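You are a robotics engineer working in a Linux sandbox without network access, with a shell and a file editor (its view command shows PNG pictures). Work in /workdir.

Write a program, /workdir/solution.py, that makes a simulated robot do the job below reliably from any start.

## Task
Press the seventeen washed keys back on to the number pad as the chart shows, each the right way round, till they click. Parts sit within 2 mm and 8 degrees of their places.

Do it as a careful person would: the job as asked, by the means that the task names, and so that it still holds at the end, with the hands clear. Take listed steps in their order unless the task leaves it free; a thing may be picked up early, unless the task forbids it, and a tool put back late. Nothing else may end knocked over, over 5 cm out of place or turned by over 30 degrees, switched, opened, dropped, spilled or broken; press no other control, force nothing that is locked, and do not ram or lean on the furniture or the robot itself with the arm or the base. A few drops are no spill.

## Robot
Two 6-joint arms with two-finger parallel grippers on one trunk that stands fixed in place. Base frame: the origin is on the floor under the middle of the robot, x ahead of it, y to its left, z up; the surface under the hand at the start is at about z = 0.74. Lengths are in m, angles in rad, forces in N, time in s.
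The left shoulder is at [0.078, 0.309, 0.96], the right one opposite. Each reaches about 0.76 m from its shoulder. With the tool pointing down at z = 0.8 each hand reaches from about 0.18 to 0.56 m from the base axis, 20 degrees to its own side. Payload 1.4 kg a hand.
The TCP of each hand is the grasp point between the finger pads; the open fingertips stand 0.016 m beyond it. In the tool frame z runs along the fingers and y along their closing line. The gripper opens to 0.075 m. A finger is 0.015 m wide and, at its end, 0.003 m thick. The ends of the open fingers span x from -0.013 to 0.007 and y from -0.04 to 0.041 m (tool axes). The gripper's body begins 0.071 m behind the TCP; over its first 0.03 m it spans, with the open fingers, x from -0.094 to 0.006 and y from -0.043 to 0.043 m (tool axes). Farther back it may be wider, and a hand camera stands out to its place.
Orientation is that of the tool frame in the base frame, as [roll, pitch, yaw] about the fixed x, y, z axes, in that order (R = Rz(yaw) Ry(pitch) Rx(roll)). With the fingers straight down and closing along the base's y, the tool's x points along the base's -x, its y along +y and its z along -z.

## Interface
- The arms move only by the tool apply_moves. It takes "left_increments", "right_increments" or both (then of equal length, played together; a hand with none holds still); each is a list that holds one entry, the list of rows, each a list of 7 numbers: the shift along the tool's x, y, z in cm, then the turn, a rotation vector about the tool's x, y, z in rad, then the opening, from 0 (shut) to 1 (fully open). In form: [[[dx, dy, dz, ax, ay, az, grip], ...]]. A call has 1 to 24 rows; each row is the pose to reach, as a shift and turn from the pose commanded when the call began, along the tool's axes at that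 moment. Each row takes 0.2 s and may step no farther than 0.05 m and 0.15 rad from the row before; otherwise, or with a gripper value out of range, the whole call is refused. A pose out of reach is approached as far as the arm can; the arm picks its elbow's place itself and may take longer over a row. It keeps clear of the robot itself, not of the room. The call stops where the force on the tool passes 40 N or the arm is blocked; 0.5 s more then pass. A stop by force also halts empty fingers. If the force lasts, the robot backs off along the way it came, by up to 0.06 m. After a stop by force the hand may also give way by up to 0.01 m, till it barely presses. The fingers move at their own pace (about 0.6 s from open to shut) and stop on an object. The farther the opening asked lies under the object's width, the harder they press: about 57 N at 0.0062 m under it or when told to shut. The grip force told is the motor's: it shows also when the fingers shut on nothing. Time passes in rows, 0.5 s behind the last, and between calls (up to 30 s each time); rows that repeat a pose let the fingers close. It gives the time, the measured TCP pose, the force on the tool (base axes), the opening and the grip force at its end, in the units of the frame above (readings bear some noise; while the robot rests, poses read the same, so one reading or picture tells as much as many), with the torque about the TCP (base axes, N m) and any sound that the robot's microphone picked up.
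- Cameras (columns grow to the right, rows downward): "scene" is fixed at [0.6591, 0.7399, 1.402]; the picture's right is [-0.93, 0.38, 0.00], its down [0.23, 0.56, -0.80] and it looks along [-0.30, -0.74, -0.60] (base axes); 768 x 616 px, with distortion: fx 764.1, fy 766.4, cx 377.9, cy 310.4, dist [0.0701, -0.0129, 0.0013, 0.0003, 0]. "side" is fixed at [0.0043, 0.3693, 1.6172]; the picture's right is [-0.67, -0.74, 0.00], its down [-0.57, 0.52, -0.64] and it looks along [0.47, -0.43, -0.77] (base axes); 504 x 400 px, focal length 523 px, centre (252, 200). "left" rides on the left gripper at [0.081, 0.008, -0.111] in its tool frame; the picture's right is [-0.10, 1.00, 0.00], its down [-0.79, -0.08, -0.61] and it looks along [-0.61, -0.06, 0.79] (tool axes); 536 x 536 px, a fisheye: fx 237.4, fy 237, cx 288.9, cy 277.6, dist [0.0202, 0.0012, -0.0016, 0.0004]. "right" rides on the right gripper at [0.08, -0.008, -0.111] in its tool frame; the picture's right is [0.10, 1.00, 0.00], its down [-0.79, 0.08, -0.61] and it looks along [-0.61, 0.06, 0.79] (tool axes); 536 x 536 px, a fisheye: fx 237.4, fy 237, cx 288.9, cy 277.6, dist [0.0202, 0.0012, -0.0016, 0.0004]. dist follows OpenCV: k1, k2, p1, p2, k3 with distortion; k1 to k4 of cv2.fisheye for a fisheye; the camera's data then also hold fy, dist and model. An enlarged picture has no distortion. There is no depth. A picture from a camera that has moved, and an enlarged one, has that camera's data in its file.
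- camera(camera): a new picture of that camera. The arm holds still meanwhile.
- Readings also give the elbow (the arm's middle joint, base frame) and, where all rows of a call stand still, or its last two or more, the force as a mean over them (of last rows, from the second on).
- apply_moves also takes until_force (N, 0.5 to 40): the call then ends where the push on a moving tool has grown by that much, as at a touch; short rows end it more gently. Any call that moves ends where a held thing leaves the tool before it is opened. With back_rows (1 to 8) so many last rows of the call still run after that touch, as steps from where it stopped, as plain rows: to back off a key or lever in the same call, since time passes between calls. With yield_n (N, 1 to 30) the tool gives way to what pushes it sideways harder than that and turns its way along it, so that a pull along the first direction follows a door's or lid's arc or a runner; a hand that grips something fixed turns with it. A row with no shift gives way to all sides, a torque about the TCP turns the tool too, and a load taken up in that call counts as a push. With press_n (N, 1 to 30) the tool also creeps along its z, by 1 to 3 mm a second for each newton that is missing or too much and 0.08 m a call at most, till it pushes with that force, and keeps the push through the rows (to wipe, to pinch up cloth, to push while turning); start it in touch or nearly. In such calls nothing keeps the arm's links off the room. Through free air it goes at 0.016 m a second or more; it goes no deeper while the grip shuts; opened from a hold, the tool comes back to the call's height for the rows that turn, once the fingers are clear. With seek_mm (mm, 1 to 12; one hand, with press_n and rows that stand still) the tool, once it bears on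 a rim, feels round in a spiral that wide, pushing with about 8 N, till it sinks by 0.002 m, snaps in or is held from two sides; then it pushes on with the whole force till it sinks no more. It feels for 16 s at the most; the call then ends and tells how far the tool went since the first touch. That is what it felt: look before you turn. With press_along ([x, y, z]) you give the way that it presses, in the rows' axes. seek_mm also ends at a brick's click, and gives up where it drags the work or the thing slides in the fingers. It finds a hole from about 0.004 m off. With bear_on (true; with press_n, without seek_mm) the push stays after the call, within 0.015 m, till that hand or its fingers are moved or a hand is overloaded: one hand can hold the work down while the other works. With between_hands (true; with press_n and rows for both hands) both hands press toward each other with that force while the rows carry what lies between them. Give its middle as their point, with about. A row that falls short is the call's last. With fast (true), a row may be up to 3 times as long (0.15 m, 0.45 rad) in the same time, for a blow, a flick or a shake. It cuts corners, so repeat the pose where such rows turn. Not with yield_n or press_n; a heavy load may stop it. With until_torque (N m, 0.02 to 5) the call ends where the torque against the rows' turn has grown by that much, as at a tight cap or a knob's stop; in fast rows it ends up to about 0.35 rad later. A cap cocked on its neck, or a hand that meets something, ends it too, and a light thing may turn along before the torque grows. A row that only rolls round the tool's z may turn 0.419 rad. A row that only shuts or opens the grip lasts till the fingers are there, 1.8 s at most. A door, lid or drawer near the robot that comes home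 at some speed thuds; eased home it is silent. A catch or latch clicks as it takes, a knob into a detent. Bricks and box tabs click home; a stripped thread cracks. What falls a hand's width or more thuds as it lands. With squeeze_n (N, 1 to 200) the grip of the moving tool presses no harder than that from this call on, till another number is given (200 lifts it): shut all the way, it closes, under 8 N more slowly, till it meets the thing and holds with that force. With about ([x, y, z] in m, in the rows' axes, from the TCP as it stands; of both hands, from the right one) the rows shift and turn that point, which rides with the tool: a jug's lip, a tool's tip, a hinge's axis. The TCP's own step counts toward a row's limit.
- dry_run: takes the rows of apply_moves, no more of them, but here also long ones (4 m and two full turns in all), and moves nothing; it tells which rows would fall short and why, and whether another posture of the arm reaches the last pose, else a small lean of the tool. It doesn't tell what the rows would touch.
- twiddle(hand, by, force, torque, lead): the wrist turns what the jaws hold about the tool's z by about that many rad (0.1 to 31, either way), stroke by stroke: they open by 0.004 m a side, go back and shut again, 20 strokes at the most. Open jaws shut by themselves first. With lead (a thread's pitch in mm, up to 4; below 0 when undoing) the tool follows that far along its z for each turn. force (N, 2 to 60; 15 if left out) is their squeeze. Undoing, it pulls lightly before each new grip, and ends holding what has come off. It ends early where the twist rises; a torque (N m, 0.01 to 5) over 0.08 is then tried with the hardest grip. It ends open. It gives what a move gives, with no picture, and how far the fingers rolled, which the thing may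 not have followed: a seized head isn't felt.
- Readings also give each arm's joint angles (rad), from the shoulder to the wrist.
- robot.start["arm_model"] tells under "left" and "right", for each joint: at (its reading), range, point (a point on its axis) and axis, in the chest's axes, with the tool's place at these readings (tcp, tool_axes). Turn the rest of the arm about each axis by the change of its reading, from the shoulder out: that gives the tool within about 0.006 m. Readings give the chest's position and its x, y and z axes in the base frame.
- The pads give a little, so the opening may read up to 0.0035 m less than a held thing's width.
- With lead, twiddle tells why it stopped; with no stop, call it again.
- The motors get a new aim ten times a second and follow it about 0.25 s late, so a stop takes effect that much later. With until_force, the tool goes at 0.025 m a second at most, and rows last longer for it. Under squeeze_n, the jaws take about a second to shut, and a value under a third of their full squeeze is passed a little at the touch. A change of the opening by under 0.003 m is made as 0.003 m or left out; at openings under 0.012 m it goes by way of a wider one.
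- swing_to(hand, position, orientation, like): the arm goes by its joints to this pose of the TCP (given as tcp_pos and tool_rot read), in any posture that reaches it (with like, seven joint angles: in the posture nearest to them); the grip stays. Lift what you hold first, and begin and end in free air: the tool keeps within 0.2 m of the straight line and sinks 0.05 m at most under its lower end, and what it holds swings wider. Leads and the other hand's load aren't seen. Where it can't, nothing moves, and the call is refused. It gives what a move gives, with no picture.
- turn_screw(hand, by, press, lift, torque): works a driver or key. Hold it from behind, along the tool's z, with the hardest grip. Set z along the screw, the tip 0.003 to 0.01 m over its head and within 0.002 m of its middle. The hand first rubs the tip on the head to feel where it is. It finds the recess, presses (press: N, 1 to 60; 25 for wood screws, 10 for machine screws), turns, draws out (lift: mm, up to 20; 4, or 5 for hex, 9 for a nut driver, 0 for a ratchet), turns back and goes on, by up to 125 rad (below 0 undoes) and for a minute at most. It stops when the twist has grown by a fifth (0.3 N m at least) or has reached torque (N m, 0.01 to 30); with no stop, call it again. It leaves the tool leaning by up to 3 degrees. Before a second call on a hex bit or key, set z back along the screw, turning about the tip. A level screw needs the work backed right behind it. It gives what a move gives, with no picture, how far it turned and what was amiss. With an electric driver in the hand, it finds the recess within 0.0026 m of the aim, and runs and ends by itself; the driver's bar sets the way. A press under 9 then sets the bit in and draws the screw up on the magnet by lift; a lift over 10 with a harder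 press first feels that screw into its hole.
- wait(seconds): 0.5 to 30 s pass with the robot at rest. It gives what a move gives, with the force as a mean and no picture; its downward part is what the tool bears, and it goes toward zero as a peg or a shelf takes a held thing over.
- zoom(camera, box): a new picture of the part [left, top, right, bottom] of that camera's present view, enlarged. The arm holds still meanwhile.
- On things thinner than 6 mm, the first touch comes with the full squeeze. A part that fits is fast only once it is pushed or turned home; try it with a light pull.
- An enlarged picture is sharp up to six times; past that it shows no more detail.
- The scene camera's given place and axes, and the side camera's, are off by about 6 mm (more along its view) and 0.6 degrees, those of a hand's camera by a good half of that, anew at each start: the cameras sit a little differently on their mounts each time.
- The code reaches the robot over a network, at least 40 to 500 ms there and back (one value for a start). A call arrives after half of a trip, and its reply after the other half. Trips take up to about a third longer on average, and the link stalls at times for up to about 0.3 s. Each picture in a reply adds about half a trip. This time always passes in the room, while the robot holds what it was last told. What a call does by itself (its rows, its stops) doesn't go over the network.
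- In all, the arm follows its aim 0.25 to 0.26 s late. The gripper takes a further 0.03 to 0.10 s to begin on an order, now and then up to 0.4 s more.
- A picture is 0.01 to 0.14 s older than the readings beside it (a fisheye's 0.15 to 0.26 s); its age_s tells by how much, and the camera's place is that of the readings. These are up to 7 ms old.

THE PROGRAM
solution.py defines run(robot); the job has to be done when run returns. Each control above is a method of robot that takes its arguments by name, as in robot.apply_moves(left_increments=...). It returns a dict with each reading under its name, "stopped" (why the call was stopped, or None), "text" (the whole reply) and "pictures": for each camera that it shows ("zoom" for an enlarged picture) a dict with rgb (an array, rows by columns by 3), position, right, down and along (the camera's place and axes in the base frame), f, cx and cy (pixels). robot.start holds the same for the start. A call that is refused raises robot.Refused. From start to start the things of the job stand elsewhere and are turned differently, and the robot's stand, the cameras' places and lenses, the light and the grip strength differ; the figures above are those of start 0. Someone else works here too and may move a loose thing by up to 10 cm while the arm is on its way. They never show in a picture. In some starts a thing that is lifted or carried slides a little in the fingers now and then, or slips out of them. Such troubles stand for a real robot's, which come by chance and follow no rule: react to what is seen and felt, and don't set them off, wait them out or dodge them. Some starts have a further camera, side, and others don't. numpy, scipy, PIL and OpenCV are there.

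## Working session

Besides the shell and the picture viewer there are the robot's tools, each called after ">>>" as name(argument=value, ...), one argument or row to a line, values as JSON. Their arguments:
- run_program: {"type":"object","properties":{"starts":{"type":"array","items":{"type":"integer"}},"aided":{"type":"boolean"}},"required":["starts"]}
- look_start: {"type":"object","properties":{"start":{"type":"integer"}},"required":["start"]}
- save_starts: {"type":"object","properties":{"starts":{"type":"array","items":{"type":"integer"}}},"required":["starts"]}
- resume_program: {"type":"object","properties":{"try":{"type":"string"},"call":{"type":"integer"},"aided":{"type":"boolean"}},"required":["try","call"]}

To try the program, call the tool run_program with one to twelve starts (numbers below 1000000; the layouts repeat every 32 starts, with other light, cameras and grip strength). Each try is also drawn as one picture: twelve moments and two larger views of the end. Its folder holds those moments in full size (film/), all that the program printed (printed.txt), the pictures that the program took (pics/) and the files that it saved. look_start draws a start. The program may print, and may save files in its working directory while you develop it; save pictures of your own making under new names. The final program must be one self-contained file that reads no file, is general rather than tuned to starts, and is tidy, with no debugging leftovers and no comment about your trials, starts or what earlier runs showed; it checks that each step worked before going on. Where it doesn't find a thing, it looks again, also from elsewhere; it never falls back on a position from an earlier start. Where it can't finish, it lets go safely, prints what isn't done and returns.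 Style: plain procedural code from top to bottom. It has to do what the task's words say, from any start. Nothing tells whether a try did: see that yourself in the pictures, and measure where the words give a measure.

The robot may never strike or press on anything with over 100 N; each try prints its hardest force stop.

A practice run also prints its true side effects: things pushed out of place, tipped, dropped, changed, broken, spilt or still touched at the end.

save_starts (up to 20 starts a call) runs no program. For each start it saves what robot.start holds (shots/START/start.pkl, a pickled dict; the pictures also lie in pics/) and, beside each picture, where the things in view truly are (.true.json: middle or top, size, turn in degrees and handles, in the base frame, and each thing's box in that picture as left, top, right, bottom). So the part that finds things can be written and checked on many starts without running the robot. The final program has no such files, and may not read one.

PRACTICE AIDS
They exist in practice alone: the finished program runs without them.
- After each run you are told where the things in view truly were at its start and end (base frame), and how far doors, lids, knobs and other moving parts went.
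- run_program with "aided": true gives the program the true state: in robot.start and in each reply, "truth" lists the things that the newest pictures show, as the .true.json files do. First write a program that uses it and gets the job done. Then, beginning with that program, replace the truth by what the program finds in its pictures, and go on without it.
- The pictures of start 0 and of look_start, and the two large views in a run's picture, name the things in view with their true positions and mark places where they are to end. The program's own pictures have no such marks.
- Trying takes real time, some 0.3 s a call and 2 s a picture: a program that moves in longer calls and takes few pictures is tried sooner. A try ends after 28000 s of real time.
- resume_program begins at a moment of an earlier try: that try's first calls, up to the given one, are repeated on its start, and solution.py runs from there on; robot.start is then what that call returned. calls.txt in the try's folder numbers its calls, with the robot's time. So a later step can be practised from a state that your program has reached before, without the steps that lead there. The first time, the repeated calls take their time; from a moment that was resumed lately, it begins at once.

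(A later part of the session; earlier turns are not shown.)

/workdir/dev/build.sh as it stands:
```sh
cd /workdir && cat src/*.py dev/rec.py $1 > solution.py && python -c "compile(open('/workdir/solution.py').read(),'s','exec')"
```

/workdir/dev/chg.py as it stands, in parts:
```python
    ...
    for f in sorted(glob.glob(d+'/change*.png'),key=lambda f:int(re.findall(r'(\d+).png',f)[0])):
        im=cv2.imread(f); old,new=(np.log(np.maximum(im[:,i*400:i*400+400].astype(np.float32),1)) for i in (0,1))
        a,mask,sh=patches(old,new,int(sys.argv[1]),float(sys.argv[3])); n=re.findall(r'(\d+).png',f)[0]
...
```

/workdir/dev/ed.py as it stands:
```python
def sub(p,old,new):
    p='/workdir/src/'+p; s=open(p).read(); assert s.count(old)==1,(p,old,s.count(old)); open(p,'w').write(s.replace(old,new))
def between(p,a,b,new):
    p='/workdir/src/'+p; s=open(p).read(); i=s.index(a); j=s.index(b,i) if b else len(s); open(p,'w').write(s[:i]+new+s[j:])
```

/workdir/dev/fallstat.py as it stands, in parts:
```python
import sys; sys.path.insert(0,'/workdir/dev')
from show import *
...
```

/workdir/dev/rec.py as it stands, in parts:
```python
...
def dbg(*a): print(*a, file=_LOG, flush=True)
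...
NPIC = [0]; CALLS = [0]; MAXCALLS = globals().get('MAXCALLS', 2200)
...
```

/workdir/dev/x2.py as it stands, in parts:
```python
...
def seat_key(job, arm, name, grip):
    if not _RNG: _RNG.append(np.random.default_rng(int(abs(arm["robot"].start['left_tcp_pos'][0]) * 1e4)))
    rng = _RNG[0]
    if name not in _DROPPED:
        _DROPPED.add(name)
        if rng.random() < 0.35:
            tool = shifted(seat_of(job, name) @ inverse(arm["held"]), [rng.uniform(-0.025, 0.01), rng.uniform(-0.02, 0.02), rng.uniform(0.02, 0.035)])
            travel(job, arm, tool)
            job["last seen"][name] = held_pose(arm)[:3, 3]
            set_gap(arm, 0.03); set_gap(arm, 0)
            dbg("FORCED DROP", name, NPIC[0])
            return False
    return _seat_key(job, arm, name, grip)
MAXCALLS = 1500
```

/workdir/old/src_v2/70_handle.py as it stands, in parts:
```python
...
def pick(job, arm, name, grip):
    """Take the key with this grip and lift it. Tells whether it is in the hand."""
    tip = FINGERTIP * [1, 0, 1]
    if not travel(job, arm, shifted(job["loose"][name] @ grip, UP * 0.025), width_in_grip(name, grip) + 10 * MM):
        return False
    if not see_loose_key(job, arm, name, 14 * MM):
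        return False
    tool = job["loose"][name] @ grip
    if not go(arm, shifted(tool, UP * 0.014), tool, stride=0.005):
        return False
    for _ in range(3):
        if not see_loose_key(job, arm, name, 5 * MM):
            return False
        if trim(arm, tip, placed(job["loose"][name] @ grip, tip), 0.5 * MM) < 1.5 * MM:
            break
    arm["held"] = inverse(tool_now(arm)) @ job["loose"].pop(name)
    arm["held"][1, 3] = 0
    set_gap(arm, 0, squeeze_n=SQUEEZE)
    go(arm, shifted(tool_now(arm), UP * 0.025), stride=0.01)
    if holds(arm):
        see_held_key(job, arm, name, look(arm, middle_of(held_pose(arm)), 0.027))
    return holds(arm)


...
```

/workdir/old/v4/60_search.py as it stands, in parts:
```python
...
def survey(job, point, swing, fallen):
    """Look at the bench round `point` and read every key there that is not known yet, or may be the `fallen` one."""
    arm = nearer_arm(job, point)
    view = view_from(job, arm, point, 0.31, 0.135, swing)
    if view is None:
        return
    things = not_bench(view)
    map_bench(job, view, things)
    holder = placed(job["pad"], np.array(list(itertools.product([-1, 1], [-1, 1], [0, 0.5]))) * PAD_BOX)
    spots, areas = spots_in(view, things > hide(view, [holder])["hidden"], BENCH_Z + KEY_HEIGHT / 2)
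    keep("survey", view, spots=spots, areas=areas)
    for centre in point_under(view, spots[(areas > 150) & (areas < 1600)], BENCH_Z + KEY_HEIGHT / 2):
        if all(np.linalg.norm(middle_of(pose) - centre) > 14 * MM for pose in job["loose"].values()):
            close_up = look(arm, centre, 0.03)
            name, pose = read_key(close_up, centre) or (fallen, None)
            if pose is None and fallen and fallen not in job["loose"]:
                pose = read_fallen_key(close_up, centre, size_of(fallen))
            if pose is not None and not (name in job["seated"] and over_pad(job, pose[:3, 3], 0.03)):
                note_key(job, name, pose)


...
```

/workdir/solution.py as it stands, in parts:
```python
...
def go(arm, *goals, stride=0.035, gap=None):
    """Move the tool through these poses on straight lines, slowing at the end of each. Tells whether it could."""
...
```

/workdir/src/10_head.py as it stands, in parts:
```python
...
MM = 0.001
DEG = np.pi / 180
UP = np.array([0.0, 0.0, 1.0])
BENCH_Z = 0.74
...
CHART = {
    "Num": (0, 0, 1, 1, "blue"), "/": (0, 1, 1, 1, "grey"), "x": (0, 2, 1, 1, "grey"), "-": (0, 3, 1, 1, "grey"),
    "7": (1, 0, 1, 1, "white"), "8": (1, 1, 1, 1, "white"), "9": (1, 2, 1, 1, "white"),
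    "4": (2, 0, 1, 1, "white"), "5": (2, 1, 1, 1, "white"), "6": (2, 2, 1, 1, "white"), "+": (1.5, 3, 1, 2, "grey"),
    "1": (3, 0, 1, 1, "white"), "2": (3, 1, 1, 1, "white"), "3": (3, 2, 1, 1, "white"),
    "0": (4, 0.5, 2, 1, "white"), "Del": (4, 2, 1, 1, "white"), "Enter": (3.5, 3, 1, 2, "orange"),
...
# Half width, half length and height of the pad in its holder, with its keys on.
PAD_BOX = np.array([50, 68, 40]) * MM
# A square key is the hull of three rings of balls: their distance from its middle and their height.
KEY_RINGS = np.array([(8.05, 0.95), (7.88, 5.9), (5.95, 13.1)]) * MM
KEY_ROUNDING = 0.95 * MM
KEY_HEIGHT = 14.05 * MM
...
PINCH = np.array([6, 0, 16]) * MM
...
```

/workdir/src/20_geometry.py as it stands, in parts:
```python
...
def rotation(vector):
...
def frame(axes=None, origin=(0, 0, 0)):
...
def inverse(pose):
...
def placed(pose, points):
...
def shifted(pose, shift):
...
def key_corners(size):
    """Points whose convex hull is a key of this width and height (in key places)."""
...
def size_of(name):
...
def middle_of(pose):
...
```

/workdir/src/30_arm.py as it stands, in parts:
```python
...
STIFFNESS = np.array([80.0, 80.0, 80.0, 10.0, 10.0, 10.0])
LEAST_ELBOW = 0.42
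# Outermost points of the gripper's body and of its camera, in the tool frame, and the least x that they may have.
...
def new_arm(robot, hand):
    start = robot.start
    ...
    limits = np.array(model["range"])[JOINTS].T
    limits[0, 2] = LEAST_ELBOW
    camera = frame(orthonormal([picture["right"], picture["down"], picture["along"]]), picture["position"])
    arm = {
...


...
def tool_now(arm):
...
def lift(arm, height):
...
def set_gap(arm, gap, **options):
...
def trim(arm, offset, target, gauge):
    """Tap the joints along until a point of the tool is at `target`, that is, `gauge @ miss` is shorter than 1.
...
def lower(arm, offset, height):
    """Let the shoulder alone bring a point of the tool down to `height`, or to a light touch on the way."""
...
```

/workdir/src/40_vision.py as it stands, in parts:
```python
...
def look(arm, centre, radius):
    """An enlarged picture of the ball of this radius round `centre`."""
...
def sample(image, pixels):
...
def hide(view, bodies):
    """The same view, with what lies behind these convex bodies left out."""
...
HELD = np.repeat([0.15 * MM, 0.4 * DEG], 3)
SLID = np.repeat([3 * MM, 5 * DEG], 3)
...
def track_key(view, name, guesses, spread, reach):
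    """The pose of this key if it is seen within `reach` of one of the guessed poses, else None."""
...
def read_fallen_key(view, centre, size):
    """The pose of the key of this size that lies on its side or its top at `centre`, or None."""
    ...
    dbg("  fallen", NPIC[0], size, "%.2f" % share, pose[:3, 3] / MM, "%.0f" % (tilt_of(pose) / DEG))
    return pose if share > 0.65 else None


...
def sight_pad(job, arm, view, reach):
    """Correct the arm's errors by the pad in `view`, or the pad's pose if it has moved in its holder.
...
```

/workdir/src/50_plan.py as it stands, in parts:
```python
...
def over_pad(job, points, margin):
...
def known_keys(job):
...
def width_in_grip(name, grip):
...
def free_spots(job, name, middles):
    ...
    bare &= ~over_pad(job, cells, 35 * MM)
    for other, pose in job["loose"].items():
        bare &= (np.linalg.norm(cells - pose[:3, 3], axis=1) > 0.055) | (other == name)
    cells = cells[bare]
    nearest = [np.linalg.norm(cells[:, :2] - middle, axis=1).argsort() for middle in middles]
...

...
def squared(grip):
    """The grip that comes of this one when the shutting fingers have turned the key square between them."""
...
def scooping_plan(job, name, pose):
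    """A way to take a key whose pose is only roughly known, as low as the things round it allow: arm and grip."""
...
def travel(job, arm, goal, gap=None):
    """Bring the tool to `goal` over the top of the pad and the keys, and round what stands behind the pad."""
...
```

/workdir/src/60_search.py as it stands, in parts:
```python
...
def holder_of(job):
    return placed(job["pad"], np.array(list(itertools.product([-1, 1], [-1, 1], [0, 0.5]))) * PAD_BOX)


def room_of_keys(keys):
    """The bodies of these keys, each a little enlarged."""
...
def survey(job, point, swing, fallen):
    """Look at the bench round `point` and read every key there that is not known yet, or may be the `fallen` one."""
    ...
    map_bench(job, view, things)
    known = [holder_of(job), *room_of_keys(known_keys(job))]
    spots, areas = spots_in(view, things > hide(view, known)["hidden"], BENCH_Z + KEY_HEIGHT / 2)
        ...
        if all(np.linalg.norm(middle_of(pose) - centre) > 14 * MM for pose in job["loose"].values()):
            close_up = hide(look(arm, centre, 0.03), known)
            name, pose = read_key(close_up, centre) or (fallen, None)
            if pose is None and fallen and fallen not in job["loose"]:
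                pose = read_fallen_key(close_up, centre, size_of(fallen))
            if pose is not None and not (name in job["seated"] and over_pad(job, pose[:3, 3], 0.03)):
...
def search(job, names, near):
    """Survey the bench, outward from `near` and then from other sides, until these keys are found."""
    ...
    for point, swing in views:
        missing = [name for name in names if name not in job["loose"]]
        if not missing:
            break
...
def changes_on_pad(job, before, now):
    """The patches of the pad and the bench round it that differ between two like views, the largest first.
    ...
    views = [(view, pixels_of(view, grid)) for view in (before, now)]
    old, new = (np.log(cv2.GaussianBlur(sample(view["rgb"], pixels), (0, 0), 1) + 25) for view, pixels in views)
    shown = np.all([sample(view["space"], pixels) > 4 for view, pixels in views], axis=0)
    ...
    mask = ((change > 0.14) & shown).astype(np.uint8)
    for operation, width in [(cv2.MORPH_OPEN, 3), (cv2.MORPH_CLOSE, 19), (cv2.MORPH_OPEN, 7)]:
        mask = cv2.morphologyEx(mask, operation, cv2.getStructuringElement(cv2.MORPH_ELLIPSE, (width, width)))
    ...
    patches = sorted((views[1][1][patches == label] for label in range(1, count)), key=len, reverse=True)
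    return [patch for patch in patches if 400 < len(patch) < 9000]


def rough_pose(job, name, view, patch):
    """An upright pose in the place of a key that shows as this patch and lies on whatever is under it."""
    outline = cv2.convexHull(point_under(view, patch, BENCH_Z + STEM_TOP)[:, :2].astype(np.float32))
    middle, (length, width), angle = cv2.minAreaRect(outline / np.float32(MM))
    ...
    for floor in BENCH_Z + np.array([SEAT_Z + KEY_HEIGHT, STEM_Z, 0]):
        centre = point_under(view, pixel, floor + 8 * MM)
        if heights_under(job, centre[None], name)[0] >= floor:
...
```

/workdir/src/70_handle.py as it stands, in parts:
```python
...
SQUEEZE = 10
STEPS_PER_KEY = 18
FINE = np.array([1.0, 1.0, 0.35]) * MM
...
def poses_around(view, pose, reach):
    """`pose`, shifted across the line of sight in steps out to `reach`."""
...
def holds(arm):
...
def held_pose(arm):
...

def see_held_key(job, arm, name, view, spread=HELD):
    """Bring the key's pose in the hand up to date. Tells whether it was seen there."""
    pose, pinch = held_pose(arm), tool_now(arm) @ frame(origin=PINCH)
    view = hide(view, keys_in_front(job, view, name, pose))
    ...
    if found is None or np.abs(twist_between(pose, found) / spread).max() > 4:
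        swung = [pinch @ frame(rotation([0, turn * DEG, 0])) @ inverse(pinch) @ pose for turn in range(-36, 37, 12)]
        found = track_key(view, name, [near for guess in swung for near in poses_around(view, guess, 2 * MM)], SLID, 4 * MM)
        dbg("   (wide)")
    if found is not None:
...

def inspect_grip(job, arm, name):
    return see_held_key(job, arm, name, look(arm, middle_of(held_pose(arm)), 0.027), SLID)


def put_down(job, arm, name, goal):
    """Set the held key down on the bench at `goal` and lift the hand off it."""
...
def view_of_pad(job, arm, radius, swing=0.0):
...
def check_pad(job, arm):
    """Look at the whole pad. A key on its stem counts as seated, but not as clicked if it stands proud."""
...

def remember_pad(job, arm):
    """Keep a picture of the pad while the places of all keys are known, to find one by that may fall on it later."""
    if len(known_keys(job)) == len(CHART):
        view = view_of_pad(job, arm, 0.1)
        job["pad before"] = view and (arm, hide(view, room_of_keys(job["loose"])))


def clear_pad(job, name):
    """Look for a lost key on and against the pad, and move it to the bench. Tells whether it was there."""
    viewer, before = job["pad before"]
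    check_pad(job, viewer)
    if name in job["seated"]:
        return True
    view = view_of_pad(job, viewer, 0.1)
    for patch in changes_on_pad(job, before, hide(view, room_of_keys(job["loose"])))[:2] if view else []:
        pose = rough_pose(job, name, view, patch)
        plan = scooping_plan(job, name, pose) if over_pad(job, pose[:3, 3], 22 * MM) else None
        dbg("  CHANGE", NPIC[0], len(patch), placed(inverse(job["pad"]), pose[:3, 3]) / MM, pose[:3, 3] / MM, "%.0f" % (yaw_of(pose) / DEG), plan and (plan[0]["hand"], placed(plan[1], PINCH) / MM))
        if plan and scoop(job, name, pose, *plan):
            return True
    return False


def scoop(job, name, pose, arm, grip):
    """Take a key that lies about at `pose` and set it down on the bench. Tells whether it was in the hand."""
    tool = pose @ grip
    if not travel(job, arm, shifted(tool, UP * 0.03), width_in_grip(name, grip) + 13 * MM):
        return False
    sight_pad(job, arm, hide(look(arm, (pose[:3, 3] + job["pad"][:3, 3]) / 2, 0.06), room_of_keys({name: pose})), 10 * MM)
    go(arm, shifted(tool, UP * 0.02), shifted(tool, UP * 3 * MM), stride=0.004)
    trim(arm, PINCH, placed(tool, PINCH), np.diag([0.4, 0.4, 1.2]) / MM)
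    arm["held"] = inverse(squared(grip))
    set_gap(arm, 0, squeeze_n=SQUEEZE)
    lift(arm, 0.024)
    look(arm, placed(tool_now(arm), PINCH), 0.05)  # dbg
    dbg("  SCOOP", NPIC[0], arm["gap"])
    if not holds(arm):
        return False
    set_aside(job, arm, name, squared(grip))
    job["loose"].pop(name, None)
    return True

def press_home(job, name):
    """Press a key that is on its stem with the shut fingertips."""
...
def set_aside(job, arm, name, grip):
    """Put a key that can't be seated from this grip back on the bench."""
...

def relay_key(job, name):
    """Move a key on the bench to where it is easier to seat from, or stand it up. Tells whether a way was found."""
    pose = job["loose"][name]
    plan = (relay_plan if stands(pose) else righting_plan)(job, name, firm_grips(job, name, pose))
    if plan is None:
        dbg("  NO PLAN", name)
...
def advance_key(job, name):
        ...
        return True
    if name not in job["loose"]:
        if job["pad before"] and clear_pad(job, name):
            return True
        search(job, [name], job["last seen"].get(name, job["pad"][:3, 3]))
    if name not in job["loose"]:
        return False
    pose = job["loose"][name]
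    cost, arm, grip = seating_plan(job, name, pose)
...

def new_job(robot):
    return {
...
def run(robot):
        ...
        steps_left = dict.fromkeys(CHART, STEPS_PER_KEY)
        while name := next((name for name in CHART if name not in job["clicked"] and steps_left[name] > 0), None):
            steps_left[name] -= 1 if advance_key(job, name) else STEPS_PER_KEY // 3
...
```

```bash
cd /workdir && cat > /tmp/e2.py <<'E'
import sys; sys.path.insert(0,'/workdir/dev')
from ed import sub, between
sub('30_arm.py','LEAST_ELBOW = 0.42','ELBOW_RANGE = (0.42, 2.75)')
sub('30_arm.py','limits[0, 2] = LEAST_ELBOW','limits[:, 2] = ELBOW_RANGE')
sub('10_head.py','''PAD_BOX = np.array([50, 68, 40]) * MM
''','''PAD_BOX = np.array([50, 68, 40]) * MM
# The same of the holder with the bare pad, and of the bar that its two screw tabs form.
HOLDER_BOXES = np.array([(50, 68, 20), (70, 14, 6)]) * MM
''')
sub('60_search.py','''    return placed(job["pad"], np.array(list(itertools.product([-1, 1], [-1, 1], [0, 0.5]))) * PAD_BOX)
''','''    corners = np.array(list(itertools.product([-1, 1], [-1, 1], [0, 1])))
    return [placed(job["pad"], corners * box) for box in HOLDER_BOXES]
''')
sub('60_search.py','known = [holder_of(job), *room_of_keys(known_keys(job))]','known = holder_of(job) + room_of_keys(known_keys(job))')
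sub('60_search.py','''            close_up = hide(look(arm, centre, 0.03), known)
''','''            close_up = look(arm, centre, 0.03)
''')
sub('60_search.py','read_fallen_key(close_up, centre, size_of(fallen))','read_fallen_key(hide(close_up, known), centre, size_of(fallen))')
sub('40_vision.py','''    return pose if share > 0.65 else None
''','''    on_bench = abs(placed(pose, key_corners(size))[:, 2].min() - BENCH_Z) < 10 * MM
    return pose if share > 0.65 and on_bench else None
''')
between('60_search.py','''    old, new = (np.log(''','''    for operation, width in''','''    old, new = (np.log(cv2.GaussianBlur(sample(view["rgb"], pixels), (0, 0), 2) + 25) for view, pixels in views)
    likeness = cv2.matchTemplate(new[54:-54, 94:-94], old[60:-60, 100:-100], cv2.TM_CCOEFF_NORMED)
    old = np.roll(old, np.subtract(cv2.minMaxLoc(likeness)[3], 6), axis=(1, 0))
    shown = np.all([sample(view["space"], pixels) > 4 for view, pixels in views], axis=0)
    new -= np.median((new - old)[shown], axis=0)
    near = np.ones((5, 5))
    change = np.max([np.maximum(one - cv2.dilate(other, near), cv2.erode(other, near) - one)
                     for one, other in [(old, new), (new, old)]], axis=(0, 3))
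    mask = ((change > 0.12) & shown).astype(np.uint8)
''')
sub('60_search.py','if 400 < len(patch) < 9000]','if 500 < len(patch) < 9000]')
E
python /tmp/e2.py; sed -i 's/old,new=(np.log(np.maximum(im\[:,i\*400:i\*400+400\].astype(np.float32),1))/old,new=(np.log(cv2.GaussianBlur(np.maximum(im[:,i*400:i*400+400].astype(np.float32),1),(0,0),1.73))/' dev/chg.py; python dev/chg.py 5 1 0.12 | cut -c1-250
```

```text
108 72:3773 137:3633 192:4556 219:3385 302:918/503 380:3021
25 64:1389 113:2902 148:2823 156:2811 372:5526/311
27 103:10729/1079 113:10537/1135 131:4016 289:15313 305:15158 327:15279 341:15108 398:22486 403:22994
28 86:2738 210:2698 235:3317 240:588/295 344:413/202 451:3844/504 487:3225
31 61:3454 472:3408/878 507:3495/773 514:849 539:2523
32 103:2715 141:2823 467:1204
33 233:2954 238:3391 336:170 397:3930 434:2380
34 87:604 251:2767 306:908 358:3157 425:3554
35 61:3194 72:3132 82:3540 122:510 129:480 136:479 141:513 146:535 151:505 157:459 162:516 167:678 174:465 183:432 191:500 196:450 201:529 207:458 213:452 218:510 235:3161 248:488 257:2349/479 269:497 276:454 281:492 286:533 291:527 297:496 302:533 3
36 210:3136 271:3157 306:5430 340:3214
37 364:2460/778 376:2193/734 387:2480/759 401:2374 457:6871/2483 474:6769/2567 484:6416/2383 499:6931/2552 507:6880/2527 522:6699/2610 532:6913/2479 547:6831/2401 559:6717/2586 572:6722/2324 584:7009/2668 594:6794/2375 632:6993/2533 642:6661/2755
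38 69:3684 135:3931 204:3722 299:9671/1099 308:9552 352:11835 365:12020 374:12010 403:11971 423:11994 505:12016
```

```bash
cd /workdir && cat > /tmp/e3.py <<'E'
import sys; sys.path.insert(0,'/workdir/dev')
from ed import sub, between
sub('60_search.py','if 500 < len(patch) < 9000]','if 900 < len(patch) < 9000]')
sub('60_search.py','''def rough_pose(job, name, view, patch):
    """An upright pose in the place of a key that shows as this patch and lies on whatever is under it."""
''','''def rough_pose(job, name, view, patch, sunk):
    """An upright pose on top of what lies under the key that shows as this patch and has `sunk` in between it."""
''')
sub('60_search.py','floor + 8 * MM)','floor + 8 * MM - sunk)')
sub('50_plan.py','''    for other, pose in job["loose"].items():
        bare &= (np.linalg.norm(cells - pose[:3, 3], axis=1) > 0.055) | (other == name)
''','''    for other in job["last seen"].keys() - job["seated"] - {name}:
        bare &= np.linalg.norm((cells - job["last seen"][other])[:, :2], axis=1) > 0.055
''')
sub('70_handle.py','''def see_held_key(job, arm, name, view, spread=HELD):
    """Bring the key's pose in the hand up to date. Tells whether it was seen there."""
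''','''def see_held_key(job, arm, name, view, spread=HELD, swing=36):
    """Bring the key's pose in the hand up to date; it may have swung by so many degrees. Tells whether it was seen."""
''')
sub('70_handle.py','''        swung = [pinch @ frame(rotation([0, turn * DEG, 0])) @ inverse(pinch) @ pose for turn in range(-36, 37, 12)]
        found = track_key(view, name, [near for guess in swung for near in poses_around(view, guess, 2 * MM)], SLID, 4 * MM)
''','''        turns = [frame(rotation([0, turn * DEG, 0])) for turn in range(-swing, swing + 1, 12)]
        guesses = [near for turn in turns for near in poses_around(view, pinch @ turn @ inverse(pinch) @ pose, 2 * MM)]
        found = track_key(view, name, guesses, SLID, 4 * MM)
''')
sub('70_handle.py','''def inspect_grip(job, arm, name):
    return see_held_key(job, arm, name, look(arm, middle_of(held_pose(arm)), 0.027), SLID)
''','''def inspect_grip(job, arm, name, swing=36):
    return see_held_key(job, arm, name, look(arm, middle_of(held_pose(arm)), 0.027), SLID, swing)
''')
sub('70_handle.py','''        inspect_grip(job, arm, name)
        put_down(job, arm, name, goal)
''','''        inspect_grip(job, arm, name, swing=0)
        put_down(job, arm, name, goal)
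''')
between('70_handle.py','def remember_pad','def press_home','''def remember_pad(job, arm):
    """Keep a picture of the pad while the places of all keys are known, to find one by that may fall on it later."""
    view = view_of_pad(job, arm, 0.1) if len(known_keys(job)) == len(CHART) else None
    if view:
        job["pad before"] = (arm, hide(view, room_of_keys(job["loose"])), set(job["seated"]))


def clear_pad(job, name):
    """Look for a lost key on and against the pad, and move it to the bench. Tells whether it was there."""
    viewer, before, seated_before = job["pad before"]
    for sunk in np.array([0, 5, 9]) * MM:
        check_pad(job, viewer)
        view = None if name in job["seated"] else view_of_pad(job, viewer, 0.1)
        others = room_of_keys({other: pose for other, pose in known_keys(job).items() if other not in seated_before})
        patches = changes_on_pad(job, before, hide(view, others)) if view else []
        poses = [rough_pose(job, name, view, patch, sunk) for patch in patches]
        pose = next((pose for pose in poses if over_pad(job, pose[:3, 3], 22 * MM)), None)
        plan = None if pose is None else scooping_plan(job, name, pose)
        dbg("  CHANGE", NPIC[0], [len(patch) for patch in patches], pose is None or placed(inverse(job["pad"]), pose[:3, 3]) / MM, plan and (plan[0]["hand"], placed(plan[1], PINCH) / MM))
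        if plan is None:
            return name in job["seated"]
        if scoop(job, name, pose, *plan, sunk):
            return True
    return False


def scoop(job, name, pose, arm, grip, sunk):
    """Take a key that lies about at `pose`, or `sunk` under it, to the bench. Tells whether it was in the hand."""
    tool = pose @ grip
    if not travel(job, arm, shifted(tool, UP * 0.03), width_in_grip(name, grip) + 13 * MM):
        return False
    view = look(arm, (pose[:3, 3] + job["pad"][:3, 3]) / 2, 0.06)
    sight_pad(job, arm, hide(view, room_of_keys({name: pose})), 10 * MM)
    go(arm, shifted(tool, UP * 0.02), shifted(tool, UP * 3 * MM), stride=0.004)
    trim(arm, PINCH, placed(tool, PINCH), np.diag([0.4, 0.4, 1.2]) / MM)
    if sunk and pose[2, 3] > BENCH_Z:
        lower(arm, PINCH, placed(tool, PINCH)[2] + 3 * MM - sunk)
    arm["held"] = inverse(squared(grip))
    set_gap(arm, 0, squeeze_n=SQUEEZE)
    lift(arm, 0.024 + sunk)
    look(arm, placed(tool_now(arm), PINCH), 0.05)  # dbg
    dbg("  SCOOP", NPIC[0], arm["gap"])
    if not holds(arm):
        return False
    set_aside(job, arm, name, squared(grip))
    job["loose"].pop(name, None)
    return True


def find_again(job, name):
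    """Look for a lost key where it was last seen, then on the pad, then all over the bench."""
    for on_pad_too in (True, False):
        near = job["last seen"].get(name, job["pad"][:3, 3]) * [1, 1, 0] + UP * BENCH_Z
        if not over_pad(job, near, 0):
            survey(job, near, 0.0, name)
        if name in known_keys(job) or not (on_pad_too and job["pad before"] and clear_pad(job, name)):
            break
    search(job, [name], near)


''')
sub('70_handle.py','''    if name not in job["loose"]:
        if job["pad before"] and clear_pad(job, name):
            return True
        search(job, [name], job["last seen"].get(name, job["pad"][:3, 3]))
    if name not in job["loose"]:
        return False
''','''    if name not in job["loose"]:
        find_again(job, name)
        return name in known_keys(job)
''')
sub('60_search.py','if name not in job["loose"]]\n        if not missing','if name not in known_keys(job)]\n        if not missing')
E
python /tmp/e3.py
```

```text
(no output)
```

```bash
cd /workdir && cat > /tmp/e4.py <<'E'
import sys; sys.path.insert(0,'/workdir/dev')
from ed import sub, between
sub('70_handle.py','for on_pad_too in (True, False):','for _ in range(3):')
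sub('70_handle.py','not (on_pad_too and job["pad before"]','not (job["pad before"]')
sub('70_handle.py','''                relay_key(job, name)

''','''                relay_key(job, name)
            if name not in job["loose"]:
                find_again(job, name)

''')
sub('70_handle.py','''def new_job(robot):''','''def next_key(job, steps_left):
    """A lost key if there is one, else the next in the chart's order, which fills the pad from its far row."""
    waiting = [name for name in CHART if name not in job["clicked"] and steps_left[name] > 0]
    return min(waiting, key=lambda name: name in known_keys(job), default=None)


def new_job(robot):''')
sub('70_handle.py','''next((name for name in CHART if name not in job["clicked"] and steps_left[name] > 0), None):''','''next_key(job, steps_left):''')
sub('70_handle.py','STEPS_PER_KEY = 18','STEPS_PER_KEY = 24')
E
python /tmp/e4.py; sed -i 's/rng.random() < 0.35/rng.random() < 0.2/; s/MAXCALLS = 1500/MAXCALLS = 2000/' dev/x2.py; sh dev/build.sh dev/x2.py
```

```text
(no output)
```

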